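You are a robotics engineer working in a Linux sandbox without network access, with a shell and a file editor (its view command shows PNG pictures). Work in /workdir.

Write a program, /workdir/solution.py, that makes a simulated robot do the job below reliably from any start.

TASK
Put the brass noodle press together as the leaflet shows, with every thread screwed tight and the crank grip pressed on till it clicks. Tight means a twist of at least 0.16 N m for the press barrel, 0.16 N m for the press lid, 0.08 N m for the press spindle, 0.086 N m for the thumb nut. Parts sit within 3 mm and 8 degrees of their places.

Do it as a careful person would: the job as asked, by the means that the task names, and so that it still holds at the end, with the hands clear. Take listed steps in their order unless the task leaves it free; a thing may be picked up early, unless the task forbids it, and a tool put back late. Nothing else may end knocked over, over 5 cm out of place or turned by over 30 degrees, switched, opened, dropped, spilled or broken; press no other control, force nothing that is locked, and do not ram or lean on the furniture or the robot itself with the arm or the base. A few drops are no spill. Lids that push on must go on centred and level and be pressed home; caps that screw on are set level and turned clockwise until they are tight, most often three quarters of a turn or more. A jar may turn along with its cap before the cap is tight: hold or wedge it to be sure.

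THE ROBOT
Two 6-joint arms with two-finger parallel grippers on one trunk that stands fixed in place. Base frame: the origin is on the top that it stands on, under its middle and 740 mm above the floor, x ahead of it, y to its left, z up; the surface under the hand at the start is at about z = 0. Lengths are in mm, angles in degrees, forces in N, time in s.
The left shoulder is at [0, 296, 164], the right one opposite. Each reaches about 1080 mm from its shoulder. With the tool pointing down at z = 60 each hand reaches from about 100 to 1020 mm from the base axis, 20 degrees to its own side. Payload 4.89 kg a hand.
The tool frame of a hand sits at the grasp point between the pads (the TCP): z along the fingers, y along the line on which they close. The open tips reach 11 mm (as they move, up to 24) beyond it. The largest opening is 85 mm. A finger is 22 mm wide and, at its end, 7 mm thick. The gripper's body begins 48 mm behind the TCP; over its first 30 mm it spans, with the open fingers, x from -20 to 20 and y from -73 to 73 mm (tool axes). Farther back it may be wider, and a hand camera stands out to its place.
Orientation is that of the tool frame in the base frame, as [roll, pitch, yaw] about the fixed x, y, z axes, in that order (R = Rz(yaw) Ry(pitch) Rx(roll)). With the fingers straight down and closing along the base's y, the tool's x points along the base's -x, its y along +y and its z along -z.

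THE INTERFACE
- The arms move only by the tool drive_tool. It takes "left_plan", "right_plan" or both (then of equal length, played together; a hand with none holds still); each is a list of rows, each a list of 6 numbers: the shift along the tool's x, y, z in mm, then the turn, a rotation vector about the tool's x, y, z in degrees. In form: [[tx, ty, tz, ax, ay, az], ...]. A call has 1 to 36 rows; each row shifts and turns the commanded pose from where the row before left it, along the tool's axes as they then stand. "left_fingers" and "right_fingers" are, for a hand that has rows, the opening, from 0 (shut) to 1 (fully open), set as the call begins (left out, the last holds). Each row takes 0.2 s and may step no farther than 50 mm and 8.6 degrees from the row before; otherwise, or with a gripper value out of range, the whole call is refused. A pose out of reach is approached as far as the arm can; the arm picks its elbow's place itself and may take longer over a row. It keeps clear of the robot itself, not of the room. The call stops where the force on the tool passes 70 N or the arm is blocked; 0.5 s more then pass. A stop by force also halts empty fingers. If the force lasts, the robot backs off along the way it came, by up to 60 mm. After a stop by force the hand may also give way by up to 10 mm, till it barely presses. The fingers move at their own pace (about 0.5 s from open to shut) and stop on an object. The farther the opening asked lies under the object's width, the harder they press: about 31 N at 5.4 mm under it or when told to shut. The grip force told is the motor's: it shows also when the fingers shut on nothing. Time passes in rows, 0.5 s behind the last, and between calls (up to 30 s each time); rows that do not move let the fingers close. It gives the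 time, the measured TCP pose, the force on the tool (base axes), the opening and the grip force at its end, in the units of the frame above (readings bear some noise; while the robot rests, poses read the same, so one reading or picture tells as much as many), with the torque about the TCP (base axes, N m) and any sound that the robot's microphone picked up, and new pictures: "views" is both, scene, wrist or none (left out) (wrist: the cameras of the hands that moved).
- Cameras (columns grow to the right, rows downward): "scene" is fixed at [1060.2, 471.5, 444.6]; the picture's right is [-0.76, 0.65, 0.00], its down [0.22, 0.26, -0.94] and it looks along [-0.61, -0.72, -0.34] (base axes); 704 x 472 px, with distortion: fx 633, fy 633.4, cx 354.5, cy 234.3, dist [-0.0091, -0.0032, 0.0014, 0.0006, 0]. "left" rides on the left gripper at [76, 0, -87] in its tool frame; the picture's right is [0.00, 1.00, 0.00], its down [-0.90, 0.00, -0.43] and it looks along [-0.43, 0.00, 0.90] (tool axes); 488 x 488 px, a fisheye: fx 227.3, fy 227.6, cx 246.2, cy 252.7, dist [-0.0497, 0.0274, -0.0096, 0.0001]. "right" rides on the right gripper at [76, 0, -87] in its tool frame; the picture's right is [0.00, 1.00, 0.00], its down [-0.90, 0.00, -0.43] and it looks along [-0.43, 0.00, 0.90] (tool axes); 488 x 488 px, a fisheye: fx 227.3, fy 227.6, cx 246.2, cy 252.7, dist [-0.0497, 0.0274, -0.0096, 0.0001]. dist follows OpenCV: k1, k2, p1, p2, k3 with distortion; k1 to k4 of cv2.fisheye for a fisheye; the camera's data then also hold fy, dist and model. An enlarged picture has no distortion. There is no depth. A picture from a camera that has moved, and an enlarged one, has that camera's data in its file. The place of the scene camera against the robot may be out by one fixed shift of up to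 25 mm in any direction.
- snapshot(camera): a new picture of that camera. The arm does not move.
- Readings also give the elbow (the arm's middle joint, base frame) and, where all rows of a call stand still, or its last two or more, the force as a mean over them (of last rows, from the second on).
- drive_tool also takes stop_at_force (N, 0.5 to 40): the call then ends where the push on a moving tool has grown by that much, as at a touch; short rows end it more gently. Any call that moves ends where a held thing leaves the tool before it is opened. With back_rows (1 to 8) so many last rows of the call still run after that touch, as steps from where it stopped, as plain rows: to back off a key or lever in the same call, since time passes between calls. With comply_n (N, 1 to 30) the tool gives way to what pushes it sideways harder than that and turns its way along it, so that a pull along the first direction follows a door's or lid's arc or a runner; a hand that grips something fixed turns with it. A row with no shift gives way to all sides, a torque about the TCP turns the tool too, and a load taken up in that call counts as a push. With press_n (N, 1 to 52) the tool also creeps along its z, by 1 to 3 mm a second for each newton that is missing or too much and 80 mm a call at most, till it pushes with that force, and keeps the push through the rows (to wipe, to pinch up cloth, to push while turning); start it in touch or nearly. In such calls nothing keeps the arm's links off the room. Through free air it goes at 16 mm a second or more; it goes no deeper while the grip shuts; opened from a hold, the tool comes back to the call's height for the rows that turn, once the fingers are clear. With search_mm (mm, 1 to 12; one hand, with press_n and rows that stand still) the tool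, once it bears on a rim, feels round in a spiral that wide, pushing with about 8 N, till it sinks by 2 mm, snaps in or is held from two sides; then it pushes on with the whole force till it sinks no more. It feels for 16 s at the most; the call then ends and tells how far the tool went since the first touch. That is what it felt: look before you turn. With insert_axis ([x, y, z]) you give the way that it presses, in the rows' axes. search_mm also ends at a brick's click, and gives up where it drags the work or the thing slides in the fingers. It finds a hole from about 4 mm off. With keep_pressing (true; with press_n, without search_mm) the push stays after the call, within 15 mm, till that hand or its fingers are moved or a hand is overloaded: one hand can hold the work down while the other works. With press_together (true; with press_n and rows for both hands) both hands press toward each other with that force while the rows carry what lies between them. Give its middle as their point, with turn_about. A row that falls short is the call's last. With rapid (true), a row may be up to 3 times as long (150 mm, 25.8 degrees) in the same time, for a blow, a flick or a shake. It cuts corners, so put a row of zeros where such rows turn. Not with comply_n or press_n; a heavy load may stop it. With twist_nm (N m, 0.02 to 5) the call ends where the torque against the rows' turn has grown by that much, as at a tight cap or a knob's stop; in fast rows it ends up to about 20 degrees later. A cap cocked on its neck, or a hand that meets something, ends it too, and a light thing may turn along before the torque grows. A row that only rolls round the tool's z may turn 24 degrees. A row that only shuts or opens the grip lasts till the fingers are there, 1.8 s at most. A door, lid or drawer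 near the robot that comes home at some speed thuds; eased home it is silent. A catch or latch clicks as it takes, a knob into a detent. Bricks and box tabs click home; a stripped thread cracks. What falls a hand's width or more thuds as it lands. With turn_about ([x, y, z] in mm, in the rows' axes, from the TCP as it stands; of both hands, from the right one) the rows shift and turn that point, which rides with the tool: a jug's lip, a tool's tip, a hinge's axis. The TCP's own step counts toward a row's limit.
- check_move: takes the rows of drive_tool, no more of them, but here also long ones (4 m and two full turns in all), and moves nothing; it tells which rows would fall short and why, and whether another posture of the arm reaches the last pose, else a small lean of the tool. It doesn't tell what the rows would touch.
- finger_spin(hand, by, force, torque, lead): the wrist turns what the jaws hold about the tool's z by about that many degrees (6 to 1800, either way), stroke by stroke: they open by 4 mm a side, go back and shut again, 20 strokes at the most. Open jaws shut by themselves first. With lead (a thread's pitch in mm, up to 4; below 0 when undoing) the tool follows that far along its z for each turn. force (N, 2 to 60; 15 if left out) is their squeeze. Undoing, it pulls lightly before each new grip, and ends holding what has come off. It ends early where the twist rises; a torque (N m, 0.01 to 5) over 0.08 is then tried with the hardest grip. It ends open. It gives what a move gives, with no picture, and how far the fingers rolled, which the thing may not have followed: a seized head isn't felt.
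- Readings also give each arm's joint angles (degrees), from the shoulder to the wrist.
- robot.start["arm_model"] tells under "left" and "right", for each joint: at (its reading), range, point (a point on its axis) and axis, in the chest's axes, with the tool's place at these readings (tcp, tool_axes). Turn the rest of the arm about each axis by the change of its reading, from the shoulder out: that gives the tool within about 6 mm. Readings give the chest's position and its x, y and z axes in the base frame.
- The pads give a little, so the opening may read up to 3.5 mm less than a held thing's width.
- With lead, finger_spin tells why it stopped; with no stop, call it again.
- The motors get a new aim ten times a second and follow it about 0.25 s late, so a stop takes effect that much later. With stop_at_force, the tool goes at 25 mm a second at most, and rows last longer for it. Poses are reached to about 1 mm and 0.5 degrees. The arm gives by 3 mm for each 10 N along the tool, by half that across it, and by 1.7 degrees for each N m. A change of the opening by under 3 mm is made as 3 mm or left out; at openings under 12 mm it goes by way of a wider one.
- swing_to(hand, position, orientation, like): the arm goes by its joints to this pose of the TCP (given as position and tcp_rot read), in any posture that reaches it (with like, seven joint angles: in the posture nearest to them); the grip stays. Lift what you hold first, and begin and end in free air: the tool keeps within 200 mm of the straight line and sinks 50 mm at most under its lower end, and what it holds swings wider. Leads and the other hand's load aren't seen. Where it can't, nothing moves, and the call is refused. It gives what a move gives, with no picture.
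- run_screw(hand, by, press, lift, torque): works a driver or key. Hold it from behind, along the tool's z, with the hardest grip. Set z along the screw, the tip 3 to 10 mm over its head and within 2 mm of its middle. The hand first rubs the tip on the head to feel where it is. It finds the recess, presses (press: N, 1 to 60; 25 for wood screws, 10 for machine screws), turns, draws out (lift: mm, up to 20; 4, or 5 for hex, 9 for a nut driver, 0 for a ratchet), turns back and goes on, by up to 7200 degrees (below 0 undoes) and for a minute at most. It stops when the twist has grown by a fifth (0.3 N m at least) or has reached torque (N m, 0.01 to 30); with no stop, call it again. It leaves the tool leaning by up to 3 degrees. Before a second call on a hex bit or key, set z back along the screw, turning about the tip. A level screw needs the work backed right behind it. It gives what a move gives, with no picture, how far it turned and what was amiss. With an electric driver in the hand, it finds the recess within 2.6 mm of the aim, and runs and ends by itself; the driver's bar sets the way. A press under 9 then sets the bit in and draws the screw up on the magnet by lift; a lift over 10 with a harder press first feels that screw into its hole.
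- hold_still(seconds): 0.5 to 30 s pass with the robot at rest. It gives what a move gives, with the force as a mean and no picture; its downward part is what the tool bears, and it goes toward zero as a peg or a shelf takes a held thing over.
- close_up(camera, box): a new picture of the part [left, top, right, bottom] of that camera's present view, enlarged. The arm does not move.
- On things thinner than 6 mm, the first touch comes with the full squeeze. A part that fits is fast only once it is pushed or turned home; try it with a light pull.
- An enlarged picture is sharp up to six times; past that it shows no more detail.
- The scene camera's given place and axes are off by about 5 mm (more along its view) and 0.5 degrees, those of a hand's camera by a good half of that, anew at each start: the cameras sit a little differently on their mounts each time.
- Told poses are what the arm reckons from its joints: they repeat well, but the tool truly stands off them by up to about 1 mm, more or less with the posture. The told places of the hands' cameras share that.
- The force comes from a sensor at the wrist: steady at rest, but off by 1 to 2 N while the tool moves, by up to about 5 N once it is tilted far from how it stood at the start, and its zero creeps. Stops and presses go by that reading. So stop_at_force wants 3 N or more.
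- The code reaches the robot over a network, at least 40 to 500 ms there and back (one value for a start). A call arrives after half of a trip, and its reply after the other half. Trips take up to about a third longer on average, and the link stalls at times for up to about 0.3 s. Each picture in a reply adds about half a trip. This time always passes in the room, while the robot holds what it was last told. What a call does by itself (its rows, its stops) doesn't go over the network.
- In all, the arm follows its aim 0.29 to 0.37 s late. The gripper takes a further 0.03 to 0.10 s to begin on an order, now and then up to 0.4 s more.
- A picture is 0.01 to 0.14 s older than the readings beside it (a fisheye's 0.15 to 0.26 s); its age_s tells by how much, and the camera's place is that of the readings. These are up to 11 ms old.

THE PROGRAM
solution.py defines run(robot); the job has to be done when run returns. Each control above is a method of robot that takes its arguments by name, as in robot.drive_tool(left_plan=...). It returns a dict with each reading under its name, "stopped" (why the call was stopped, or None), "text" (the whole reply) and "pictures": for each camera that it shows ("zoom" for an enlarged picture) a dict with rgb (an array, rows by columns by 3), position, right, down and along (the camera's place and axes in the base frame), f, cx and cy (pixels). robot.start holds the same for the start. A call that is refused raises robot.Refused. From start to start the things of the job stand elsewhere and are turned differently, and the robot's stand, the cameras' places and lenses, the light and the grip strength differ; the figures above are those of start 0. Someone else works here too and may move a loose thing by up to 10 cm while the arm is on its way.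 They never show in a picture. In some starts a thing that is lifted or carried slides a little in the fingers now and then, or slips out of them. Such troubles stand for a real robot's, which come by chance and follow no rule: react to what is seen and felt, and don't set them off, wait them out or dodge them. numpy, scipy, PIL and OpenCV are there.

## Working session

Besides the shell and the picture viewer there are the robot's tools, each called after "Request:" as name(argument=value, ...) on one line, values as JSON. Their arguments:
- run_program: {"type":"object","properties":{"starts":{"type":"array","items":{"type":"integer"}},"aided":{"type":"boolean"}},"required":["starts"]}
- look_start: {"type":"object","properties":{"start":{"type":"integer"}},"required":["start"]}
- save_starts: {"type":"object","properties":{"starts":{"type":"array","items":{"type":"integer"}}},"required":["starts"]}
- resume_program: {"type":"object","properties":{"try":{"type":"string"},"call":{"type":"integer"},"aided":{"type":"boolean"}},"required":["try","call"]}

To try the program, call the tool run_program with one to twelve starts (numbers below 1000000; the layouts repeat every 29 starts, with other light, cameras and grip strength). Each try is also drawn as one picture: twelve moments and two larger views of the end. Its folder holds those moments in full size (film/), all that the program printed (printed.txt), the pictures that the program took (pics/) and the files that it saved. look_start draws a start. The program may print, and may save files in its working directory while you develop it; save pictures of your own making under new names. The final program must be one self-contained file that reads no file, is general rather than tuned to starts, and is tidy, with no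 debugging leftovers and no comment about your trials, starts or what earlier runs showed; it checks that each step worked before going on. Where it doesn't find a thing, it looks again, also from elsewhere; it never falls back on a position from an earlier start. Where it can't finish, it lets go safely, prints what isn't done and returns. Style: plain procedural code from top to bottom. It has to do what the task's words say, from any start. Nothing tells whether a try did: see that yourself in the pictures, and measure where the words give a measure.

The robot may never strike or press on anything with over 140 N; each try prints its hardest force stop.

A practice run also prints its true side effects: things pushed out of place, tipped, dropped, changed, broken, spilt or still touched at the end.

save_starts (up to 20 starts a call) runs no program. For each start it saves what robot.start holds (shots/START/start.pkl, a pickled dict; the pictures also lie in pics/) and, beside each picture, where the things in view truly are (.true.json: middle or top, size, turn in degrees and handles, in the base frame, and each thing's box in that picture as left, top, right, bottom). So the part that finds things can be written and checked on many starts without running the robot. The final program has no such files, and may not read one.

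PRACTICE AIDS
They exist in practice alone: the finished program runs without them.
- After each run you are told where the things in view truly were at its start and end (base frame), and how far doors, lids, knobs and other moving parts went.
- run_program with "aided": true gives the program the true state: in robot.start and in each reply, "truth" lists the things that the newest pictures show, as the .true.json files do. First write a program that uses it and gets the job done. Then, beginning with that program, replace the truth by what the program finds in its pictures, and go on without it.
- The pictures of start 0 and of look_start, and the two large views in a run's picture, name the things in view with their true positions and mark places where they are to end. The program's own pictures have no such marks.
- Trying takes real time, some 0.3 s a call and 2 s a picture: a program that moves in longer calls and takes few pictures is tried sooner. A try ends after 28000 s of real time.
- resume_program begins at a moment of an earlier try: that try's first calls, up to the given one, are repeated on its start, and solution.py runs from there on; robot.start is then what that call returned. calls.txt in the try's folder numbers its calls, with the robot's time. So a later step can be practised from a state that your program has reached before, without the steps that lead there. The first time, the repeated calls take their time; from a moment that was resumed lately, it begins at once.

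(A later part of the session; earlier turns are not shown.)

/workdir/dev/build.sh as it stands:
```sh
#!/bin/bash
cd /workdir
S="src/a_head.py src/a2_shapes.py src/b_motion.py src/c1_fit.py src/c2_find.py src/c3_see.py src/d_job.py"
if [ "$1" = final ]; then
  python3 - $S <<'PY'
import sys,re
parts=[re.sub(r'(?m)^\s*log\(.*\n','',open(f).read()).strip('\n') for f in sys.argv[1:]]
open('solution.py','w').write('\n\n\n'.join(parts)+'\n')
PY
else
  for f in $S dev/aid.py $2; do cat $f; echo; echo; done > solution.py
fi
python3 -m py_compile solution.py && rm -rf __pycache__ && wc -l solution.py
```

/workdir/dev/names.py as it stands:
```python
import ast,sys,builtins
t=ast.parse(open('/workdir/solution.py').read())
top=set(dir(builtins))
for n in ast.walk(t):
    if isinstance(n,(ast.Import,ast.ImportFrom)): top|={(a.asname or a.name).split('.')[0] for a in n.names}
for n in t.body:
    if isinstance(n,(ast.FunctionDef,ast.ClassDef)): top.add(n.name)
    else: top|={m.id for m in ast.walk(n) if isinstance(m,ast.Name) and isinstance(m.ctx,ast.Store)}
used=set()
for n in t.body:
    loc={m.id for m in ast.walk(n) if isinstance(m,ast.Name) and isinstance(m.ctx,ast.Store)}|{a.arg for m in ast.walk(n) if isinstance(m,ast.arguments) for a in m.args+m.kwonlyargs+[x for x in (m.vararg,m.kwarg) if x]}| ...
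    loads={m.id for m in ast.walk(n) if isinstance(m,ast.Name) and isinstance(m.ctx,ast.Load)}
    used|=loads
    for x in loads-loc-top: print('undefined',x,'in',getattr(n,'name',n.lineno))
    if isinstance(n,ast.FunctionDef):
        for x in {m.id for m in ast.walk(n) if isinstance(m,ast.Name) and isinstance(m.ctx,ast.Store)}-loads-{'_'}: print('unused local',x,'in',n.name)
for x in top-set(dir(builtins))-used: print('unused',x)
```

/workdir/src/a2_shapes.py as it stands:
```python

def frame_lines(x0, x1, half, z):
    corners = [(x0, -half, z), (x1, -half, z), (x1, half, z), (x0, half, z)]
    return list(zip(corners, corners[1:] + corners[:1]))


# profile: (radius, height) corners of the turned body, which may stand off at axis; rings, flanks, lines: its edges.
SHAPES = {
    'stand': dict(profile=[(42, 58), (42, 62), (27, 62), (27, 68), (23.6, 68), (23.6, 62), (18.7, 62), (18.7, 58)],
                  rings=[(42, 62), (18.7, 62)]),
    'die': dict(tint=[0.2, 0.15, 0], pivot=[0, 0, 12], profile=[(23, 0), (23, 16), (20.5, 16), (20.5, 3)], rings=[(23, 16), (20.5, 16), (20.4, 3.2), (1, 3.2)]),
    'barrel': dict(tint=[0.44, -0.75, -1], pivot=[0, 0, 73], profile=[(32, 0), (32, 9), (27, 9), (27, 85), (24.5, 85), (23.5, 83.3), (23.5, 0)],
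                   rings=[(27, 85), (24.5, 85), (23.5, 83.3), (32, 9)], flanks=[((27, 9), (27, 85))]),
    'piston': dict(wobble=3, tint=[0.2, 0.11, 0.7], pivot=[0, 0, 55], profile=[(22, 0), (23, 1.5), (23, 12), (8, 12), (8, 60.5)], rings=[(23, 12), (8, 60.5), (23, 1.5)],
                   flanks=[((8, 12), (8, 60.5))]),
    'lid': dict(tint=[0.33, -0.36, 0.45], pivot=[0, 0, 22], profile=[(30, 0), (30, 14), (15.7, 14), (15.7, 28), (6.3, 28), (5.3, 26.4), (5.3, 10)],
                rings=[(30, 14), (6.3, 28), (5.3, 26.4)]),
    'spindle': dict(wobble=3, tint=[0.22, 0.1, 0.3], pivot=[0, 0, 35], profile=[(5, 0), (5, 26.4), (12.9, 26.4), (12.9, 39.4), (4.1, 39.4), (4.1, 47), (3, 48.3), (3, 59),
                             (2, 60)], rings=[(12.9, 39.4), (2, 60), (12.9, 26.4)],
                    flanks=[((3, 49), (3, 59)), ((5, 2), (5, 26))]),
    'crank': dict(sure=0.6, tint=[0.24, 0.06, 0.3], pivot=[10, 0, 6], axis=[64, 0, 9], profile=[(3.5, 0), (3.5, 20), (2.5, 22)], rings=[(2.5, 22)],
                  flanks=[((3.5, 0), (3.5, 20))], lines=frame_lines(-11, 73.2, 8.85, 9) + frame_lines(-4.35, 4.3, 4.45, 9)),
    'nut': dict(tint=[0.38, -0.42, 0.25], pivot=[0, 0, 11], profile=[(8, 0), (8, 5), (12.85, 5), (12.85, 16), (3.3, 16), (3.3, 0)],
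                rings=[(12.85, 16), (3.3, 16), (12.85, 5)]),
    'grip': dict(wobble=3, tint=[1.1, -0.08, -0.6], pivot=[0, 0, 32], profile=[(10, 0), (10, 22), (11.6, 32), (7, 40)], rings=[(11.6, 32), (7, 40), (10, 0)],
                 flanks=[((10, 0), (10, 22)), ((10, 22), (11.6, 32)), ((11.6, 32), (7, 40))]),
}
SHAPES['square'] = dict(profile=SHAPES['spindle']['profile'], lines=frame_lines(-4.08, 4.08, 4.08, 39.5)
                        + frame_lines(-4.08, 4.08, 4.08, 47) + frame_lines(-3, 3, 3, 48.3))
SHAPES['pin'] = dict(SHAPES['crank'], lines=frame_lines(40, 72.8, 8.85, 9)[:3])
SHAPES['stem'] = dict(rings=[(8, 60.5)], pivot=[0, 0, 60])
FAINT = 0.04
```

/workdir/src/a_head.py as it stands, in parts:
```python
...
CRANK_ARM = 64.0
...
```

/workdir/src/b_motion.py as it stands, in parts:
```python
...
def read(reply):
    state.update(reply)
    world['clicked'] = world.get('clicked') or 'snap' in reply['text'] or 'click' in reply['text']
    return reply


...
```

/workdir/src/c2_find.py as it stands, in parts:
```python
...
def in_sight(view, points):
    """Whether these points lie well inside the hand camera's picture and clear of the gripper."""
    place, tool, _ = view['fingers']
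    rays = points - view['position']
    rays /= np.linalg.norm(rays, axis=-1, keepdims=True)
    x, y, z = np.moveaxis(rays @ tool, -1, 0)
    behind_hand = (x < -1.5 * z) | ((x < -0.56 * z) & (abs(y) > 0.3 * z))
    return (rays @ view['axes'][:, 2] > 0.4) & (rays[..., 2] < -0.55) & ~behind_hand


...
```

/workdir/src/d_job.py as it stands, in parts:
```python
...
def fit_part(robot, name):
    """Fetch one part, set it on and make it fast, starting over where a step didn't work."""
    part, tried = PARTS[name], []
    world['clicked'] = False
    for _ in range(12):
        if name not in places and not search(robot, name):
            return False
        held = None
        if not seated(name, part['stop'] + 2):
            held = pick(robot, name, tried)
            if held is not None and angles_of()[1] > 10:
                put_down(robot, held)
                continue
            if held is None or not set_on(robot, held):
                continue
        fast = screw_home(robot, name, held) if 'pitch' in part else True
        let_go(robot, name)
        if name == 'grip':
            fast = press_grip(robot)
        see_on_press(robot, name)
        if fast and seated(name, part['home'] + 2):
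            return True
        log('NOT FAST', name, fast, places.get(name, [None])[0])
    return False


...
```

```bash
cd /workdir; grep -v "creep\|stroke\|   \. " runs/018_start12/log.txt | cut -c1-170
```

```text
7 stand [511.8 -67.9  -2.5] 0.98
10 stand [514.3 -67.2  -2.5] 0.98
12 stand [514.4 -67.4  -2.7] 0.99
14 stand [511.6 -67.2  -2.7] 0.98
17 stand [513.2 -64.7  -2.6] 0.98
18 stand [512.9 -65.   -2.4] 0.98
18 calibrate [-1.7200e+00 -5.5000e-01 -2.7000e+00 -1.4000e-01  4.0000e-02 -1.5000e-01
  5.1298e+02 -6.6500e+01] 0.11 6
18 board (array([507.96878912, -75.95789511,   0.        ]), np.float64(135.14999999999998))
18 leaflet [ 296.28777828 -324.82367338    0.        ] 130.64999999999998 1.3458009
23 loose die [ 552.5 -183.3   11.6] 0.91 err [ 0.5  0.7 -0.4] tilt 0
23 loose barrel [512.2 -64.9  11.5] 0.26 err [ -29.8 -161.9   -0.5] tilt 0
23 loose piston [ 785.4 -146.1   12.4] 0.88 err [0.4 0.9 0.4] tilt 0
23 loose lid [690.  -91.7  12.4] 0.87 err [1.  1.3 0.4] tilt 0
23 loose spindle [ 351.  -109.5   12. ] 0.67 err [ 1.   0.5 -0. ] tilt 0
23 loose crank [449.8  95.6  20.3] 0.82 err [ 0.7 -0.2  0.3] tilt 0
23 loose nut [362.5  63.8  12. ] 0.84 err [ 0.5 -0.2 -0. ] tilt 0
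23 loose grip [341.4  12.9  11.9] 0.73 err [ 0.4 -0.1 -0.1] tilt 0
36 loose barrel [542.7  96.7  12.1] 0.89 err [ 0.7 -0.3  0.1] tilt 0
36 survey missing []
39 loose die [ 552.  -183.2   12. ] 0.94 err [-0.   0.8 -0. ] tilt 0
42 loose die [ 552.1 -183.2   11.8] 0.96 err [ 0.1  0.8 -0.2] tilt 0
42 centre die yaw -34 tilt 0 opening 62.0 [-0.75 -0.57  0.  ]
45 taken die 0.96 lean 0.2 in tool [ 0.27  0.07 29.57]
48 held die [-0.1 -0.1 -0. ] lean 0.1 0.93 1
52 down die [ 0.49  0.18 -0.08] [-0.3, 0.2, 1.1]
59 on press die [ 0.36 -0.1   0.29] lean 0.1 0.92
59 target [512.98 -66.5    0.  ] None
62 loose barrel [542.2  97.7  11.7] 0.9 err [ 0.2  0.7 -0.3] tilt 0
65 loose barrel [542.3  97.8  11.7] 0.91 err [ 0.3  0.8 -0.3] tilt 0
65 centre barrel yaw 36 tilt 0 opening 70.0 [ 0.56 -0.48  0.  ]
68 taken barrel 0.89 lean 0.1 in tool [-0.48 -0.36 81.6 ]
72 held barrel [0.2 0.2 0.1] lean 0.1 0.85 1
77 down barrel [-0.58 -0.35 -0.27] [0.2, 0.1, -2.5]
117 on press barrel [-0.02  0.4   0.51] lean 0.1 0.78
117 target [512.99 -65.96 147.51] None
120 loose piston [ 785.3 -146.    12.4] 0.92 err [0.3 1.  0.4] tilt 0
124 loose piston [ 785.2 -146.3   12.1] 0.9 err [0.2 0.7 0.1] tilt 0
124 centre piston yaw 164 tilt 25 opening 32.0 [-0.96 -3.57 -0.  ]
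126 taken piston 0.81 lean 0.3 in tool [-25.75   0.37  63.17]
139 loose piston [ 671.6 -193.8   12. ] 0.9 err [-0.4  0.2  0. ] tilt 0
142 loose piston [ 671.9 -193.7   11.9] 0.91 err [-0.1  0.3 -0.1] tilt 0
142 centre piston yaw 8 tilt 0 opening 32.0 [-0.29  0.29 -0.  ]
144 taken piston 0.85 lean 0.3 in tool [-4.000e-02  2.600e-01  7.468e+01]
148 held piston [-0.1  0.3  0.2] lean 0.4 0.88 1
156 down piston [ 0.19 -0.03  0.24] [0.0, -0.2, 0.6]
164 on press piston [ 0.3  -0.47  0.17] lean 0.0 0.99
164 target [512.99 -65.96 147.51] None
166 loose lid [689.7 -92.   11.9] 0.84 err [ 0.7  1.  -0.1] tilt 0
170 loose lid [689.8 -91.7  12. ] 0.84 err [ 0.8  1.3 -0. ] tilt 0
170 centre lid yaw 17 tilt 0 opening 47.0 [-0.31  0.93 -0.  ]
172 taken lid 0.82 lean 0.1 in tool [-0.1  -0.11 40.83]
174 LOST lid [689. -92. 167.] foot [689. -92. 126.] stopped in row 5 (right hand): the held thing left the tool; the commanded pose is now the measured one
178 loose lid [688.  -92.4  12. ] 0.81 err [ 0.   0.6 -0. ] tilt 0
178 survey missing []
182 loose lid [688.5 -92.   12.3] 0.86 err [0.5 1.  0.3] tilt 0
185 loose lid [688.4 -92.   11.9] 0.81 err [ 0.4  1.  -0.1] tilt 0
185 centre lid yaw 17 tilt 0 opening 47.0 [ 0.05 -0.08 -0.  ]
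187 taken lid 0.82 lean 0.0 in tool [ 0.05 -0.14 41.  ]
191 SLID lid [ 0.2  0.2 -6.2] lean 0.2 0.78 2
194 down lid [-0.31 -0.24  0.26] [-0.7, -0.5, 0.6]
242 on press lid [-0.3  -0.22  0.45] lean 0.2 0.83
242 target [512.75 -66.12 165.85] None
244 loose spindle [ 350.5 -108.6   11.7] 0.81 err [ 0.5  1.4 -0.3] tilt 0
248 loose spindle [ 350.1 -108.7   11.9] 0.75 err [ 0.1  1.3 -0.1] tilt 0
248 centre spindle yaw 29 tilt 0 opening 41.5 [-0.75  0.81 -0.  ]
250 taken spindle 0.68 lean 0.4 in tool [ 0.17  0.41 53.84]
255 held spindle [ 0.1 -0.   0.1] lean 0.6 0.65 1
258 down spindle [-0.11 -0.24 13.35] [0.8, 0.3, -1.0]
260 down spindle [-0.22 -0.03  1.65] [0.8, 0.8, 0.0]
361 on press spindle [ 0.38 -0.1   0.78] lean 0.1 0.67
361 target [513.01 -66.19 200.38] 135.05341298881638
366 loose crank [449.1  96.1  20.5] 0.86 err [-0.1  0.2  0.5] tilt 0
369 loose crank [449.5  96.2  20.1] 0.93 err [0.3 0.4 0.1] tilt 0
369 centre crank yaw 135 tilt 0 opening 34.0 [0.96 0.5  0.  ]
371 taken crank 0.94 lean 0.1 in tool [1.055e+01 1.000e-02 2.630e+01]
375 held crank [-0.  -0.1 -0.3] lean 0.4 0.88 1
380 down crank [ 0.32 -0.07 -0.39] [0.5, 0.8, 1.2]
386 on press crank [-0.2  -0.15  1.37] lean 7.3 0.78
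386 target [513.01 -66.19 200.38] 135.05341298881638
390 loose nut [362.1  64.2  12.5] 0.81 err [0.1 0.2 0.5] tilt 0
393 loose nut [361.7  64.5  12.9] 0.72 err [-0.3  0.5  0.9] tilt 0
393 centre nut yaw 14 tilt 0 opening 41.5 [ 0.16  0.19 -0.  ]
394 taken nut 0.71 lean 0.0 in tool [6.000e-02 2.000e-02 3.194e+01]
396 LOST nut [361.  64. 214.] foot [361.  64. 182.] stopped in row 7 (right hand): the held thing left the tool; the commanded pose is now the measured one
399 loose nut [362.7  65.   12.5] 0.81 err [0.7 1.  0.5] tilt 0
399 survey missing []
401 loose nut [363.   65.1  11.4] 0.83 err [ 1.   1.1 -0.6] tilt 0
404 loose nut [363.2  65.3  11.2] 0.77 err [ 1.2  1.3 -0.8] tilt 0
404 centre nut yaw 14 tilt 0 opening 41.5 [ 0.15  0.57 -0.  ]
406 taken nut 0.69 lean 0.1 in tool [3.100e-01 2.000e-02 3.135e+01]
411 SLID nut [ 0.2 -0.  -3.5] lean 0.2 0.58 2
414 down nut [-0.57  0.32  1.96] [-0.7, 0.7, -0.2]
416 down nut [-0.82  0.69 -1.44] [-4.5, 1.7, 4.7]
500 on press nut [ 0.03 -0.21  0.32] lean 0.0 0.74
504 pin [468.7 -20.6 210. ] 0.8 134.1
504 target [468.67 -20.6  209.99] 135.05341298881638
506 loose grip [340.9  13.7  11.9] 0.73 err [-0.1  0.7 -0.1] tilt 0
509 loose grip [340.7  13.9  12. ] 0.73 err [-0.3  0.9 -0. ] tilt 0
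509 centre grip yaw 102 tilt 0 opening 38.6 [0.62 0.22 0.  ]
511 taken grip 0.65 lean 1.5 in tool [-0.2   0.88 45.74]
515 held grip [-0.3  1.   0.2] lean 3.2 0.82 1
520 down grip [0.25 0.31 3.55] [0.1, 0.3, 0.8]
523 down grip [0.05 0.81 0.05] [0.3, 1.1, 1.6]
532 pressed 27 [469.4 -20.9 251.5] True
538 on press grip [ 0.34 -0.2  -0.  ] lean 0.1 0.79
538 target [468.67 -20.6  209.99] 135.05341298881638
```

View /workdir/runs/018_start12/film.png

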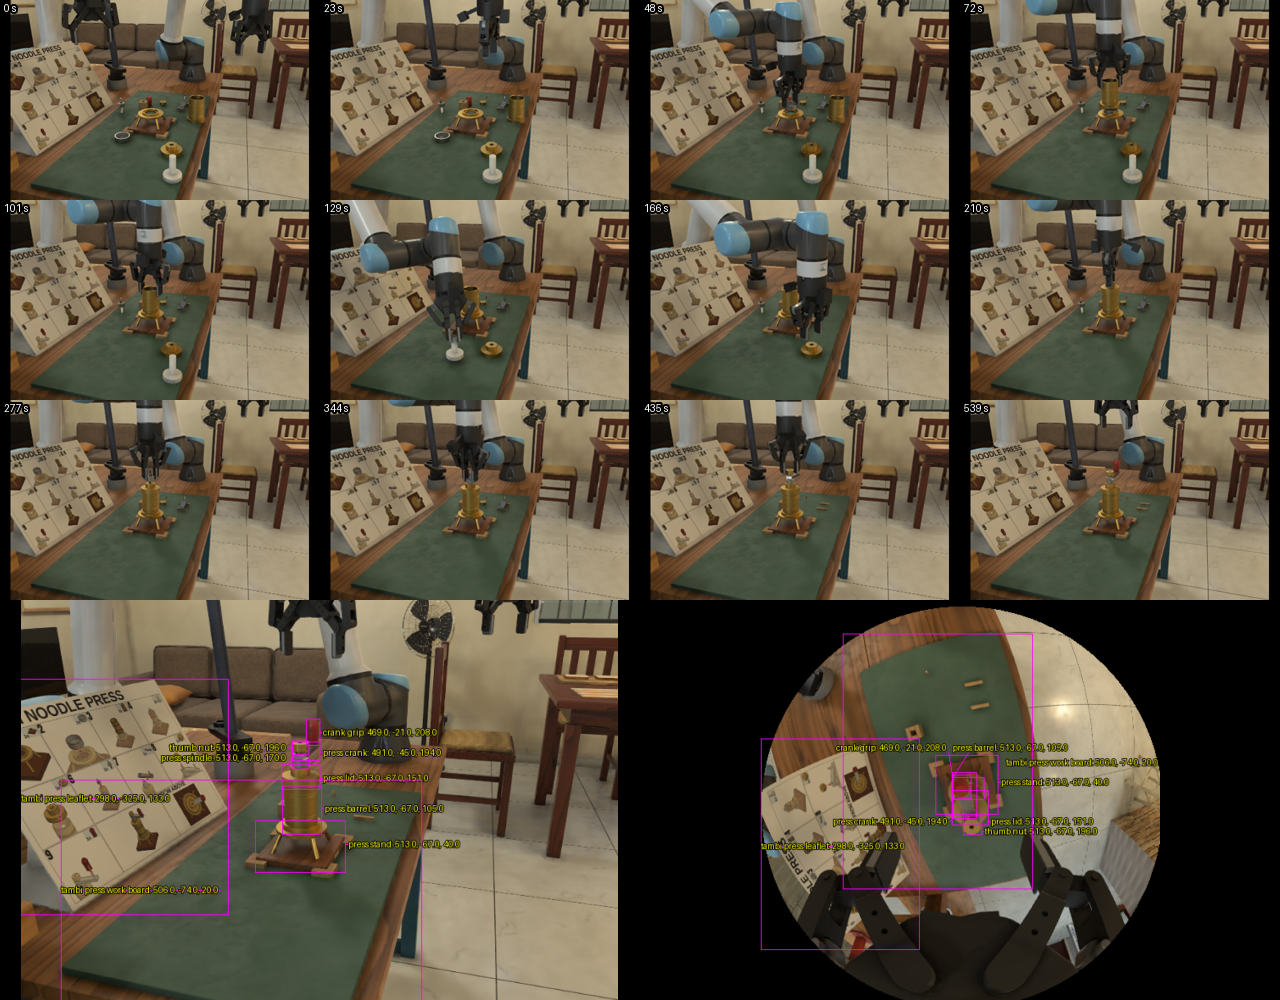

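```bash
cd /workdir; sed -i "s/seated(name, part\['stop'\] + 2)/seated(name, part['stop'] + 2.5)/; s/seated(name, part\['home'\] + 2)/seated(name, part['home'] + 2.5)/" src/d_job.py
sed -i "s/    place, tool, _ = view\['fingers'\]\n    rays/XX/" src/c2_find.py
python3 - <<'EOF'
p='/workdir/src/c2_find.py'; s=open(p).read()
s=s.replace("""    place, tool, _ = view['fingers']
    rays = points""","""    tool = view['fingers'][1]
    rays = points""")
open(p,'w').write(s)
open('/workdir/src/a2_shapes.py','w').write('''def frame_lines(x0, x1, half, z):
    corners = [(x0, -half, z), (x1, -half, z), (x1, half, z), (x0, half, z)]
    return list(zip(corners, corners[1:] + corners[:1]))


# profile: (radius, height) corners of the turned body, which may stand off at axis; rings, flanks, lines: its edges;
# pivot: where it is gripped; wobble: how far it can lean between the pads; tint: its colour against the felt's;
# sure: the share of its outline that has to show.
SHAPES = {
    'stand': dict(profile=[(42, 58), (42, 62), (27, 62), (27, 68), (23.6, 68), (23.6, 62), (18.7, 62), (18.7, 58)],
                  rings=[(42, 62), (18.7, 62)]),
    'die': dict(profile=[(23, 0), (23, 16), (20.5, 16), (20.5, 3)],
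                rings=[(23, 16), (20.5, 16), (20.4, 3.2), (1, 3.2)], pivot=[0, 0, 12], tint=[0.2, 0.15, 0]),
    'barrel': dict(profile=[(32, 0), (32, 9), (27, 9), (27, 85), (24.5, 85), (23.5, 83.3), (23.5, 0)],
                   rings=[(27, 85), (24.5, 85), (23.5, 83.3), (32, 9)], flanks=[((27, 9), (27, 85))],
                   pivot=[0, 0, 73], tint=[0.44, -0.75, -1]),
    'piston': dict(profile=[(22, 0), (23, 1.5), (23, 12), (8, 12), (8, 60.5)],
                   rings=[(23, 12), (8, 60.5), (23, 1.5)], flanks=[((8, 12), (8, 60.5))],
                   pivot=[0, 0, 55], wobble=3, tint=[0.2, 0.11, 0.7]),
    'stem': dict(rings=[(8, 60.5)], pivot=[0, 0, 60]),
    'lid': dict(profile=[(30, 0), (30, 14), (15.7, 14), (15.7, 28), (6.3, 28), (5.3, 26.4), (5.3, 10)],
                rings=[(30, 14), (6.3, 28), (5.3, 26.4)], pivot=[0, 0, 22], tint=[0.33, -0.36, 0.45]),
    'spindle': dict(profile=[(5, 0), (5, 26.4), (12.9, 26.4), (12.9, 39.4), (4.1, 39.4), (4.1, 47), (3, 48.3),
                             (3, 59), (2, 60)],
                    rings=[(12.9, 39.4), (2, 60), (12.9, 26.4)], flanks=[((3, 49), (3, 59)), ((5, 2), (5, 26))],
                    pivot=[0, 0, 35], wobble=3, tint=[0.22, 0.1, 0.3]),
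    'crank': dict(profile=[(3.5, 0), (3.5, 20), (2.5, 22)], axis=[CRANK_ARM, 0, 9],
                  rings=[(2.5, 22)], flanks=[((3.5, 0), (3.5, 20))],
                  lines=frame_lines(-11, 73.2, 8.85, 9) + frame_lines(-4.35, 4.3, 4.45, 9),
                  pivot=[10, 0, 6], tint=[0.24, 0.06, 0.3], sure=0.6),
    'nut': dict(profile=[(8, 0), (8, 5), (12.85, 5), (12.85, 16), (3.3, 16), (3.3, 0)],
                rings=[(12.85, 16), (3.3, 16), (12.85, 5)], pivot=[0, 0, 11], tint=[0.38, -0.42, 0.25]),
    'grip': dict(profile=[(10, 0), (10, 22), (11.6, 32), (7, 40)], rings=[(11.6, 32), (7, 40), (10, 0)],
                 flanks=[((10, 0), (10, 22)), ((10, 22), (11.6, 32)), ((11.6, 32), (7, 40))],
                 pivot=[0, 0, 32], wobble=3, tint=[1.1, -0.08, -0.6]),
}
SHAPES['square'] = dict(profile=SHAPES['spindle']['profile'], lines=frame_lines(-4.08, 4.08, 4.08, 39.5)
                        + frame_lines(-4.08, 4.08, 4.08, 47) + frame_lines(-3, 3, 3, 48.3))
SHAPES['pin'] = dict(SHAPES['crank'], lines=frame_lines(40, 72.8, 8.85, 9)[:3])
FAINT = 0.04    # a colour gradient of this size counts as half an edge
''')
EOF
dev/build.sh; python3 dev/names.py
```

```text
1393 solution.py
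```

Request:
run_program(starts=[29,30,31,33,34,35,36,37,38,39,40,42], aided=true)

```text
start 29: the program ran to its end; ended at 553 s after 299 calls; force stops 0; side effects: none; picture: runs/019_start29/film.png
truly, at the start (base frame, mm): noodle die middle [415.0, -226.0, 20.0], turned -76.0 degrees; press piston middle [708.0, -222.0, 42.0], turned -47.0 degrees; press crank middle [635.0, 31.0, 36.0], turned 90.0 degrees; press barrel middle [657.0, -334.0, 55.0], turned 30.0 degrees; press lid middle [436.0, -407.0, 26.0], turned -44.0 degrees; press spindle middle [513.0, 168.0, 42.0], turned -100.0 degrees; thumb nut middle [569.0, 61.0, 20.0], turned -164.0 degrees; crank grip middle [545.0, 120.0, 32.0], turned 90.0 degrees; maize cup middle [280.0, -680.0, 168.0], turned -90.0 degrees; tambi press leaflet middle [235.0, -130.0, 133.0], turned 86.0 degrees; press stand middle [565.0, -160.0, 40.0], turned 90.0 degrees; tambi press work board middle [555.0, -160.0, 20.0], turned 90.0 degrees; bean cup middle [130.0, -680.0, 168.0], turned -90.0 degrees
truly, at the end (base frame, mm): noodle die middle [565.0, -160.0, 70.0], turned -72.0 degrees; press piston middle [566.0, -160.0, 108.0], turned -38.0 degrees; press crank middle [566.0, -129.0, 194.0], turned 89.0 degrees; press barrel middle [566.0, -160.0, 105.0], turned 25.0 degrees; press lid middle [566.0, -160.0, 151.0], turned 145.0 degrees; press spindle middle [566.0, -160.0, 170.0], turned -90.0 degrees; thumb nut middle [566.0, -160.0, 196.0], turned -68.0 degrees; crank grip middle [567.0, -96.0, 208.0], turned 72.0 degrees; press stand middle [566.0, -160.0, 40.0], turned 90.0 degrees; tambi press work board middle [555.0, -160.0, 20.0], turned 90.0 degrees; tambi press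 leaflet middle [235.0, -130.0, 133.0], turned 86.0 degrees
The press is assembled.

start 30: the program ran to its end; ended at 602 s after 361 calls; force stops 0; side effects: none; picture: runs/019_start30/film.png
truly, at the start (base frame, mm): noodle die middle [552.0, -29.0, 20.0], turned 73.0 degrees; press piston middle [567.0, -265.0, 42.0], turned 93.0 degrees; press crank middle [635.0, 31.0, 36.0], turned 90.0 degrees; press barrel middle [432.0, -442.0, 55.0], turned 79.0 degrees; press lid middle [569.0, -491.0, 26.0], turned 97.0 degrees; press spindle middle [620.0, -276.0, 42.0], turned -27.0 degrees; thumb nut middle [567.0, 50.0, 20.0], turned -69.0 degrees; crank grip middle [509.0, 42.0, 32.0], turned -95.0 degrees; press stand middle [565.0, -160.0, 40.0], turned 90.0 degrees; tambi press work board middle [555.0, -160.0, 20.0], turned 90.0 degrees; tambi press leaflet middle [228.0, -124.0, 133.0], turned 91.0 degrees
truly, at the end (base frame, mm): noodle die middle [565.0, -160.0, 70.0], turned 45.0 degrees; press piston middle [565.0, -160.0, 108.0], turned 103.0 degrees; press crank middle [567.0, -129.0, 194.0], turned 86.0 degrees; press barrel middle [565.0, -160.0, 105.0], turned 96.0 degrees; press lid middle [565.0, -160.0, 152.0], turned -82.0 degrees; press spindle middle [565.0, -160.0, 170.0], turned 87.0 degrees; thumb nut middle [565.0, -160.0, 196.0], turned 27.0 degrees; crank grip middle [569.0, -96.0, 208.0], turned -110.0 degrees; press stand middle [565.0, -160.0, 40.0], turned 90.0 degrees; tambi press work board middle [555.0, -160.0, 20.0], turned 90.0 degrees; tambi press leaflet middle [228.0, -124.0, 133.0], turned 91.0 degrees
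353 LOST crank [636.   9. 173.] foot [635.  -0. 146.] stopped in row 5 (right hand): the held thing left the tool; the commanded pose is now the measured one
378 NOT IN crank [ 0.3  0.6 26.7]
378 LOST crank [ 565. -151.  232.] foot [ 565. -160.  206.] stopped in row 4 (right hand): the force on the tool changed by as much as was asked; the commanded pose now lies on the row's line, as far along as t
408 LOST crank [617. -18. 212.] foot [624. -11. 185.] stopped in row 7 (right hand): the held thing left the tool; the commanded pose is now the measured one
The press is assembled.

start 31: the program ran to its end; ended at 544 s after 337 calls; force stops 0; side effects: none; picture: runs/019_start31/film.png
truly, at the start (base frame, mm): noodle die middle [644.0, -473.0, 20.0], turned -126.0 degrees; press piston middle [420.0, -206.0, 42.0], turned 69.0 degrees; press crank middle [635.0, 31.0, 36.0], turned 90.0 degrees; press barrel middle [421.0, -12.0, 55.0], turned 6.0 degrees; press lid middle [453.0, -111.0, 26.0], turned -106.0 degrees; press spindle middle [575.0, 210.0, 30.0], turned 39.0 degrees; thumb nut middle [535.0, 60.0, 20.0], turned 90.0 degrees; crank grip middle [509.0, 113.0, 32.0], turned -179.0 degrees; press stand middle [565.0, -160.0, 40.0], turned 90.0 degrees; tambi press work board middle [555.0, -160.0, 20.0], turned 90.0 degrees; tambi press leaflet middle [245.0, -108.0, 133.0], turned 89.0 degrees; maize cup middle [280.0, -680.0, 168.0], turned -90.0 degrees
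truly, at the end (base frame, mm): noodle die middle [565.0, -159.0, 70.0], turned -101.0 degrees; press piston middle [565.0, -159.0, 108.0], turned 70.0 degrees; press crank middle [566.0, -128.0, 194.0], turned 89.0 degrees; press barrel middle [565.0, -159.0, 105.0], turned -38.0 degrees; press lid middle [565.0, -159.0, 151.0], turned 43.0 degrees; press spindle middle [565.0, -159.0, 170.0], turned 89.0 degrees; thumb nut middle [565.0, -159.0, 196.0], turned 152.0 degrees; crank grip middle [566.0, -96.0, 208.0], turned 151.0 degrees; press stand middle [565.0, -159.0, 40.0], turned 90.0 degrees; tambi press work board middle [555.0, -160.0, 20.0], turned 90.0 degrees; tambi press leaflet middle [245.0, -108.0, 133.0], turned 89.0 degrees
171 LOST lid [ 452. -112.  173.] foot [ 453. -111.  132.] stopped in row 5 (right hand): the held thing left the tool; the commanded pose is now the measured one
391 LOST nut [554. -79. 242.] foot [554. -79. 211.] stopped in row 10 (right hand): the held thing left the tool; the commanded pose is now the measured one
The press is assembled.

start 33: the program ran to its end; ended at 557 s after 311 calls; force stops 0; side effects: none; picture: runs/019_start33/film.png
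truly, at the start (base frame, mm): noodle die middle [618.0, -409.0, 20.0], turned -134.0 degrees; press piston middle [721.0, -377.0, 42.0], turned -5.0 degrees; press crank middle [635.0, 31.0, 36.0], turned 90.0 degrees; press barrel middle [560.0, -284.0, 55.0], turned -159.0 degrees; press lid middle [446.0, -365.0, 26.0], turned -8.0 degrees; press spindle middle [676.0, -126.0, 42.0], turned 88.0 degrees; thumb nut middle [532.0, 99.0, 20.0], turned -150.0 degrees; crank grip middle [574.0, 98.0, 32.0], turned 1.0 degrees; press stand middle [565.0, -160.0, 40.0], turned 90.0 degrees; tambi press work board middle [555.0, -160.0, 20.0], turned 90.0 degrees; tambi press leaflet middle [253.0, -131.0, 133.0], turned 86.0 degrees; maize cup middle [280.0, -680.0, 168.0], turned -90.0 degrees
truly, at the end (base frame, mm): noodle die middle [565.0, -160.0, 70.0], turned -108.0 degrees; press piston middle [565.0, -160.0, 108.0], turned 13.0 degrees; press crank middle [566.0, -129.0, 194.0], turned 88.0 degrees; press barrel middle [565.0, -160.0, 105.0], turned -171.0 degrees; press lid middle [565.0, -160.0, 151.0], turned 168.0 degrees; press spindle middle [565.0, -160.0, 170.0], turned -91.0 degrees; thumb nut middle [565.0, -160.0, 196.0], turned -89.0 degrees; crank grip middle [567.0, -97.0, 208.0], turned 30.0 degrees; press stand middle [565.0, -160.0, 40.0], turned 90.0 degrees; tambi press work board middle [555.0, -160.0, 20.0], turned 90.0 degrees; tambi press leaflet middle [253.0, -131.0, 133.0], turned 86.0 degrees
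The press is assembled.

start 34: the program ran to its end; ended at 520 s after 317 calls; force stops 0; side effects: none; picture: runs/019_start34/film.png
truly, at the start (base frame, mm): noodle die middle [641.0, -361.0, 20.0], turned 15.0 degrees; press piston middle [720.0, -417.0, 42.0], turned -173.0 degrees; press crank middle [635.0, 31.0, 36.0], turned 90.0 degrees; press barrel middle [405.0, -145.0, 55.0], turned 118.0 degrees; press lid middle [495.0, -464.0, 26.0], turned -163.0 degrees; press spindle middle [681.0, -26.0, 42.0], turned 38.0 degrees; thumb nut middle [578.0, 9.0, 20.0], turned -130.0 degrees; crank grip middle [499.0, 31.0, 32.0], turned 87.0 degrees; tambi press leaflet middle [232.0, -191.0, 133.0], turned 88.0 degrees; press stand middle [565.0, -160.0, 40.0], turned 90.0 degrees; tambi press work board middle [555.0, -160.0, 20.0], turned 90.0 degrees; maize cup middle [280.0, -680.0, 168.0], turned -90.0 degrees; bean cup middle [130.0, -680.0, 168.0], turned -90.0 degrees
truly, at the end (base frame, mm): noodle die middle [565.0, -160.0, 70.0], turned 36.0 degrees; press piston middle [565.0, -161.0, 108.0], turned -152.0 degrees; press crank middle [567.0, -129.0, 194.0], turned 87.0 degrees; press barrel middle [566.0, -160.0, 105.0], turned 86.0 degrees; press lid middle [566.0, -160.0, 151.0], turned 24.0 degrees; press spindle middle [566.0, -160.0, 170.0], turned 178.0 degrees; thumb nut middle [566.0, -160.0, 196.0], turned -43.0 degrees; crank grip middle [569.0, -97.0, 208.0], turned 73.0 degrees; press stand middle [566.0, -160.0, 40.0], turned 90.0 degrees; tambi press work board middle [555.0, -160.0, 20.0], turned 90.0 degrees; tambi press leaflet middle [232.0, -191.0, 133.0], turned 88.0 degrees
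255 SLID spindle [-0.1  0.2 -0.4] lean 0.4 0.5 1
The press is assembled.

start 35: the program ran to its end; ended at 539 s after 303 calls; force stops 0; side effects: none; picture: runs/019_start35/film.png
truly, at the start (base frame, mm): noodle die middle [503.0, -508.0, 20.0], turned 90.0 degrees; press piston middle [403.0, -369.0, 42.0], turned 178.0 degrees; press crank middle [635.0, 31.0, 36.0], turned 90.0 degrees; press barrel middle [712.0, -422.0, 55.0], turned 92.0 degrees; press lid middle [718.0, -215.0, 26.0], turned -87.0 degrees; press spindle middle [619.0, -278.0, 42.0], turned -15.0 degrees; thumb nut middle [515.0, 11.0, 20.0], turned -46.0 degrees; crank grip middle [595.0, 93.0, 32.0], turned 38.0 degrees; press stand middle [565.0, -160.0, 40.0], turned 90.0 degrees; tambi press work board middle [555.0, -160.0, 20.0], turned 90.0 degrees; maize cup middle [280.0, -680.0, 168.0], turned -90.0 degrees
truly, at the end (base frame, mm): noodle die middle [564.0, -160.0, 70.0], turned 132.0 degrees; press piston middle [565.0, -160.0, 108.0], turned -154.0 degrees; press crank middle [565.0, -129.0, 194.0], turned 88.0 degrees; press barrel middle [564.0, -160.0, 105.0], turned 95.0 degrees; press lid middle [564.0, -160.0, 151.0], turned 76.0 degrees; press spindle middle [564.0, -160.0, 170.0], turned 89.0 degrees; thumb nut middle [564.0, -160.0, 196.0], turned 20.0 degrees; crank grip middle [566.0, -96.0, 208.0], turned 24.0 degrees; press stand middle [564.0, -160.0, 40.0], turned 90.0 degrees; tambi press work board middle [555.0, -160.0, 20.0], turned 90.0 degrees; tambi press leaflet middle [226.0, -111.0, 133.0], turned 100.0 degrees
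The press is assembled.

start 36: the program ran to its end; ended at 488 s after 297 calls; force stops 0; side effects: none; picture: runs/019_start36/film.png
truly, at the start (base frame, mm): noodle die middle [520.0, -334.0, 20.0], turned -18.0 degrees; press piston middle [703.0, -209.0, 42.0], turned -53.0 degrees; press crank middle [635.0, 31.0, 36.0], turned 90.0 degrees; press barrel middle [437.0, -412.0, 55.0], turned 94.0 degrees; press lid middle [697.0, -333.0, 26.0], turned 171.0 degrees; press spindle middle [649.0, 138.0, 42.0], turned 180.0 degrees; thumb nut middle [499.0, 102.0, 20.0], turned -21.0 degrees; crank grip middle [583.0, 19.0, 32.0], turned 123.0 degrees; press stand middle [565.0, -160.0, 40.0], turned 90.0 degrees; tambi press work board middle [555.0, -160.0, 20.0], turned 90.0 degrees; tambi press leaflet middle [233.0, -154.0, 133.0], turned 91.0 degrees
truly, at the end (base frame, mm): noodle die middle [566.0, -159.0, 70.0], turned 2.0 degrees; press piston middle [566.0, -159.0, 108.0], turned -47.0 degrees; press crank middle [567.0, -128.0, 194.0], turned 87.0 degrees; press barrel middle [566.0, -159.0, 105.0], turned 104.0 degrees; press lid middle [566.0, -159.0, 151.0], turned -13.0 degrees; press spindle middle [566.0, -159.0, 170.0], turned -92.0 degrees; thumb nut middle [566.0, -159.0, 196.0], turned 51.0 degrees; crank grip middle [569.0, -95.0, 208.0], turned 114.0 degrees; press stand middle [566.0, -159.0, 40.0], turned 90.0 degrees; tambi press work board middle [555.0, -160.0, 20.0], turned 90.0 degrees; tambi press leaflet middle [233.0, -154.0, 133.0], turned 91.0 degrees
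The press is assembled.

start 37: the program ran to its end; ended at 553 s after 298 calls; force stops 0; side effects: none; picture: runs/019_start37/film.png
truly, at the start (base frame, mm): noodle die middle [430.0, -156.0, 20.0], turned -148.0 degrees; press piston middle [447.0, -321.0, 42.0], turned -22.0 degrees; press crank middle [635.0, 31.0, 36.0], turned 90.0 degrees; press barrel middle [689.0, -124.0, 55.0], turned 48.0 degrees; press lid middle [450.0, -465.0, 26.0], turned 167.0 degrees; press spindle middle [526.0, 207.0, 30.0], turned -174.0 degrees; thumb nut middle [573.0, 79.0, 20.0], turned 6.0 degrees; crank grip middle [518.0, 49.0, 32.0], turned 74.0 degrees; maize cup middle [280.0, -680.0, 168.0], turned -90.0 degrees; press stand middle [565.0, -160.0, 40.0], turned 90.0 degrees
truly, at the end (base frame, mm): noodle die middle [565.0, -159.0, 70.0], turned -153.0 degrees; press piston middle [566.0, -159.0, 108.0], turned -3.0 degrees; press crank middle [566.0, -128.0, 194.0], turned 89.0 degrees; press barrel middle [565.0, -160.0, 105.0], turned 25.0 degrees; press lid middle [565.0, -159.0, 151.0], turned 6.0 degrees; press spindle middle [565.0, -159.0, 170.0], turned -90.0 degrees; thumb nut middle [565.0, -159.0, 196.0], turned 113.0 degrees; crank grip middle [567.0, -96.0, 208.0], turned 60.0 degrees; press stand middle [565.0, -160.0, 40.0], turned 90.0 degrees; tambi press work board middle [555.0, -160.0, 20.0], turned 90.0 degrees; tambi press leaflet middle [257.0, -106.0, 133.0], turned 90.0 degrees
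The press is assembled.

start 38: the program ran to its end; ended at 524 s after 307 calls; force stops 0; side effects: none; picture: runs/019_start38/film.png
truly, at the start (base frame, mm): noodle die middle [438.0, -401.0, 20.0], turned -55.0 degrees; press piston middle [619.0, -491.0, 42.0], turned -172.0 degrees; press crank middle [635.0, 31.0, 36.0], turned 90.0 degrees; press barrel middle [710.0, -91.0, 55.0], turned 88.0 degrees; press lid middle [637.0, -388.0, 26.0], turned -5.0 degrees; press spindle middle [686.0, 119.0, 42.0], turned 128.0 degrees; thumb nut middle [583.0, 30.0, 20.0], turned -55.0 degrees; crank grip middle [615.0, 104.0, 32.0], turned 84.0 degrees; press stand middle [565.0, -160.0, 40.0], turned 90.0 degrees; tambi press work board middle [555.0, -160.0, 20.0], turned 90.0 degrees; tambi press leaflet middle [236.0, -108.0, 133.0], turned 98.0 degrees; maize cup middle [280.0, -680.0, 168.0], turned -90.0 degrees
truly, at the end (base frame, mm): noodle die middle [565.0, -159.0, 70.0], turned -24.0 degrees; press piston middle [565.0, -159.0, 108.0], turned -137.0 degrees; press crank middle [565.0, -128.0, 194.0], turned 88.0 degrees; press barrel middle [565.0, -159.0, 105.0], turned 65.0 degrees; press lid middle [565.0, -159.0, 151.0], turned 176.0 degrees; press spindle middle [565.0, -159.0, 170.0], turned 179.0 degrees; thumb nut middle [565.0, -159.0, 196.0], turned 41.0 degrees; crank grip middle [566.0, -96.0, 208.0], turned 69.0 degrees; press stand middle [565.0, -159.0, 40.0], turned 90.0 degrees; tambi press work board middle [555.0, -160.0, 20.0], turned 90.0 degrees; tambi press leaflet middle [236.0, -108.0, 133.0], turned 98.0 degrees
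73 LOST barrel [ 687. -103.  169.] foot [ 687. -103.   87.] stopped in row 5 (right hand): the held thing left the tool; the commanded pose is now the measured one
The press is assembled.

start 39: the program ran to its end; ended at 526 s after 316 calls; force stops 0; side effects: none; picture: runs/019_start39/film.png
truly, at the start (base frame, mm): noodle die middle [433.0, -559.0, 20.0], turned 159.0 degrees; press piston middle [484.0, -356.0, 42.0], turned -137.0 degrees; press crank middle [585.0, -19.0, 36.0], turned 90.0 degrees; press barrel middle [665.0, -365.0, 55.0], turned -51.0 degrees; press lid middle [374.0, -327.0, 26.0], turned -109.0 degrees; press spindle middle [509.0, 105.0, 42.0], turned -87.0 degrees; thumb nut middle [531.0, -34.0, 20.0], turned -171.0 degrees; crank grip middle [485.0, 51.0, 32.0], turned 5.0 degrees; tambi press leaflet middle [210.0, -163.0, 133.0], turned 93.0 degrees; press stand middle [515.0, -210.0, 40.0], turned 90.0 degrees; tambi press work board middle [505.0, -210.0, 20.0], turned 90.0 degrees
truly, at the end (base frame, mm): noodle die middle [516.0, -211.0, 70.0], turned 157.0 degrees; press piston middle [516.0, -210.0, 108.0], turned -118.0 degrees; press crank middle [518.0, -179.0, 194.0], turned 86.0 degrees; press barrel middle [516.0, -211.0, 105.0], turned -59.0 degrees; press lid middle [516.0, -211.0, 151.0], turned 66.0 degrees; press spindle middle [516.0, -211.0, 170.0], turned -3.0 degrees; thumb nut middle [516.0, -211.0, 196.0], turned -90.0 degrees; crank grip middle [520.0, -147.0, 208.0], turned -29.0 degrees; press stand middle [516.0, -211.0, 40.0], turned 90.0 degrees; tambi press work board middle [505.0, -210.0, 20.0], turned 90.0 degrees; tambi press leaflet middle [216.0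, -165.0, 133.0], turned 95.0 degrees
The press is assembled.

start 40: the program ran to its end; ended at 469 s after 305 calls; force stops 0; side effects: none; picture: runs/019_start40/film.png
truly, at the start (base frame, mm): noodle die middle [688.0, -83.0, 20.0], turned -69.0 degrees; press piston middle [614.0, -440.0, 42.0], turned -98.0 degrees; press crank middle [635.0, 31.0, 36.0], turned 90.0 degrees; press barrel middle [423.0, -51.0, 55.0], turned -70.0 degrees; press lid middle [651.0, -290.0, 26.0], turned 45.0 degrees; press spindle middle [415.0, 33.0, 42.0], turned 33.0 degrees; thumb nut middle [508.0, 42.0, 20.0], turned -106.0 degrees; crank grip middle [584.0, 85.0, 32.0], turned 81.0 degrees; press stand middle [565.0, -160.0, 40.0], turned 90.0 degrees; tambi press work board middle [555.0, -160.0, 20.0], turned 90.0 degrees; maize cup middle [280.0, -680.0, 168.0], turned -90.0 degrees; tambi press leaflet middle [225.0, -160.0, 133.0], turned 90.0 degrees
truly, at the end (base frame, mm): noodle die middle [566.0, -159.0, 70.0], turned -72.0 degrees; press piston middle [566.0, -159.0, 108.0], turned -74.0 degrees; press crank middle [566.0, -128.0, 194.0], turned 90.0 degrees; press barrel middle [566.0, -159.0, 105.0], turned -108.0 degrees; press lid middle [566.0, -159.0, 151.0], turned -143.0 degrees; press spindle middle [566.0, -159.0, 170.0], turned 91.0 degrees; thumb nut middle [566.0, -159.0, 196.0], turned -32.0 degrees; crank grip middle [566.0, -96.0, 208.0], turned 68.0 degrees; press stand middle [566.0, -159.0, 40.0], turned 90.0 degrees; tambi press work board middle [555.0, -160.0, 20.0], turned 90.0 degrees; tambi press leaflet middle [225.0, -160.0, 133.0], turned 90.0 degrees
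The press is assembled.

start 42: the program ran to its end; ended at 533 s after 329 calls; force stops 0; side effects: none; picture: runs/019_start42/film.png
truly, at the start (base frame, mm): noodle die middle [679.0, -235.0, 20.0], turned 16.0 degrees; press piston middle [565.0, -408.0, 42.0], turned 79.0 degrees; press crank middle [635.0, 31.0, 36.0], turned 90.0 degrees; press barrel middle [556.0, -489.0, 55.0], turned -110.0 degrees; press lid middle [416.0, -166.0, 26.0], turned 19.0 degrees; press spindle middle [456.0, 1.0, 42.0], turned 126.0 degrees; thumb nut middle [586.0, 30.0, 20.0], turned 11.0 degrees; crank grip middle [558.0, 103.0, 32.0], turned -36.0 degrees; tambi press leaflet middle [222.0, -131.0, 133.0], turned 84.0 degrees; press stand middle [565.0, -160.0, 40.0], turned 90.0 degrees; tambi press work board middle [555.0, -160.0, 20.0], turned 90.0 degrees; maize cup middle [280.0, -680.0, 168.0], turned -90.0 degrees
truly, at the end (base frame, mm): noodle die middle [566.0, -161.0, 70.0], turned 31.0 degrees; press piston middle [565.0, -161.0, 108.0], turned 97.0 degrees; press crank middle [566.0, -129.0, 194.0], turned 89.0 degrees; press barrel middle [566.0, -161.0, 105.0], turned -109.0 degrees; press lid middle [566.0, -161.0, 151.0], turned 175.0 degrees; press spindle middle [566.0, -161.0, 170.0], turned -90.0 degrees; thumb nut middle [566.0, -161.0, 196.0], turned 112.0 degrees; crank grip middle [567.0, -97.0, 208.0], turned -127.0 degrees; press stand middle [566.0, -161.0, 40.0], turned 90.0 degrees; tambi press work board middle [555.0, -160.0, 20.0], turned 90.0 degrees; tambi press leaflet middle [222.0, -131.0, 133.0], turned 84.0 degrees
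The press is assembled.
```

```bash
cd /workdir; awk '$1>=340 && $1<=440' runs/019_start30/log.txt | grep -v "creep\|stroke" | cut -c1-200; echo; awk '$1>=385 && $1<=425' runs/019_start31/log.txt | grep -v "creep\|stroke" | cut -c1-200
```

```text
340 on press spindle [0.07 0.33 0.24] lean 0.4 0.6
340 target [ 564.64 -160.24  199.84] 85.22968380030068
344 loose crank [635.   -1.   20.6] 0.83 err [-0.  -0.7  0.6] tilt 0
348 loose crank [635.   -0.9  20.1] 0.93 err [-0.  -0.6  0.1] tilt 0
348 centre crank yaw 90 tilt 0 opening 34.0 [ 2.47 -0.12 -0.  ]
351 taken crank 0.96 lean 0.0 in tool [ 9.81  0.38 26.56]
353    . {} stopped in row 5: the held thing left the tool; the commanded pose is now the measured one
353 LOST crank [636.   9. 173.] foot [635.  -0. 146.] stopped in row 5 (right hand): the held thing left the tool; the commanded pose is now the measured one
357 loose crank [633.7  -7.   19.5] 0.31 err [ 1.3 30.2  7.5] tilt 9
357 loose crank [636.8  27.5  20.3] 0.55 err [ 4.5 64.8  8.3] tilt 9
357 loose crank [631.1 -35.2  19.4] 0.61 err [-1.3  2.   7.4] tilt 9
357 survey missing []
364 loose crank [632.4 -38.9  19.5] 0.65 err [ 0.  -1.7  7.5] tilt 9
368 loose crank [632.3 -39.8  19.1] 0.74 err [-0.1 -2.6  7.1] tilt 9
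368 centre crank yaw 86 tilt 0 opening 34.0 [-0.3  -1.24 -0.  ]
371 taken crank 0.83 lean 0.1 in tool [ 9.32 -0.17 26.71]
374 held crank [ 0.1 -0.1  0. ] lean 1.1 0.74 1
378    . {'stop_at_force': 4} stopped in row 4: the force on the tool changed by as much as was asked
378 down crank [ 0.31  0.57 26.66] [0.1, 2.9, 1.3]
378 NOT IN crank [ 0.3  0.6 26.7]
378 LOST crank [ 565. -151.  232.] foot [ 565. -160.  206.] stopped in row 4 (right hand): the force on the tool changed by as much as was asked; the commanded pose now lies on the row's line, as far 
383 on press crank [4.63 2.06 4.73] lean 0.5 0.14
391 loose crank [645.3  -3.2  12.5] 0.16 err [22.   8.1  0.5] tilt 0
391 loose crank [624.4 -11.6  12.5] 0.83 err [ 1.  -0.3  0.5] tilt 0
391 survey missing []
400 loose crank [624.1 -11.3  12.6] 0.89 err [0.8 0.  0.6] tilt 0
404 loose crank [623.9 -11.5  11.6] 0.98 err [ 0.6 -0.2 -0.4] tilt 0
404 centre crank yaw -142 tilt 0 opening 34.0 [ 0.2   0.94 -0.  ]
406 taken crank 0.99 lean 0.2 in tool [ 9.91  0.11 26.67]
408    . {} stopped in row 7: the held thing left the tool; the commanded pose is now the measured one
408 LOST crank [617. -18. 212.] foot [624. -11. 185.] stopped in row 7 (right hand): the held thing left the tool; the commanded pose is now the measured one
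412 loose crank [646.   -4.9  11.5] 0.17 err [22.7  6.4 -0.5] tilt 0
412 loose crank [ 731.8 -452.9    0. ] 0.49 err [ 108.5 -441.6  -12. ] tilt 0
412 loose crank [ 333.5 -324.3   -0. ] 0.13 err [-289.8 -313.   -12. ] tilt 0
412 loose crank [ 731.2 -515.2    0. ] 0.48 err [ 107.9 -503.9  -12. ] tilt 0
421 loose crank [643.8  -8.1  20.5] 0.19 err [20.5  3.2  8.5] tilt 0
421 loose crank [624.8 -12.3  11.4] 0.91 err [ 1.5 -1.  -0.6] tilt 0
421 survey missing []
428 loose crank [624.9 -11.9  12.6] 0.87 err [ 1.6 -0.6  0.6] tilt 0
431 loose crank [624.7 -12.2  11.6] 0.99 err [ 1.4 -0.9 -0.4] tilt 0
431 centre crank yaw -142 tilt 0 opening 34.0 [ 0.31 -0.11 -0.  ]
434 taken crank 0.99 lean 0.1 in tool [ 9.76  0.15 28.19]
439 held crank [-0.1  0.4 -0.3] lean 2.7 0.91 1

387 taken nut 0.84 lean 0.0 in tool [ 3.200e-01 -2.000e-02  3.174e+01]
391    . {} heard: thud / stopped in row 10: the held thing left the tool; the commanded pose is now the measured one
391 LOST nut [554. -79. 242.] foot [554. -79. 211.] stopped in row 10 (right hand): the held thing left the tool; the commanded pose is now the measured one
396 on press nut [ 1.78 -5.67 -2.02] lean 10.3 0.15
403 loose nut [548.3 -30.8  12.5] 0.89 err [0.3 0.2 0.5] tilt 0
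403 survey missing []
406 loose nut [547.8 -31.1  12.4] 0.85 err [-0.2 -0.1  0.4] tilt 0
409 loose nut [547.8 -31.1  12.2] 0.86 err [-0.2 -0.1  0.2] tilt 0
409 centre nut yaw 56 tilt 0 opening 41.5 [-0.45 -0.1   0.  ]
411 taken nut 0.89 lean 0.1 in tool [ 0.24  0.05 30.71]
415 held nut [-0.3 -0.  -0.5] lean 1.2 0.78 1
419    . {'stop_at_force': 4} stopped in row 9: the force on the tool changed by as much as was asked
419 down nut [ 0.2  -0.16 -0.75] [0.0, -0.5, 0.4]
```

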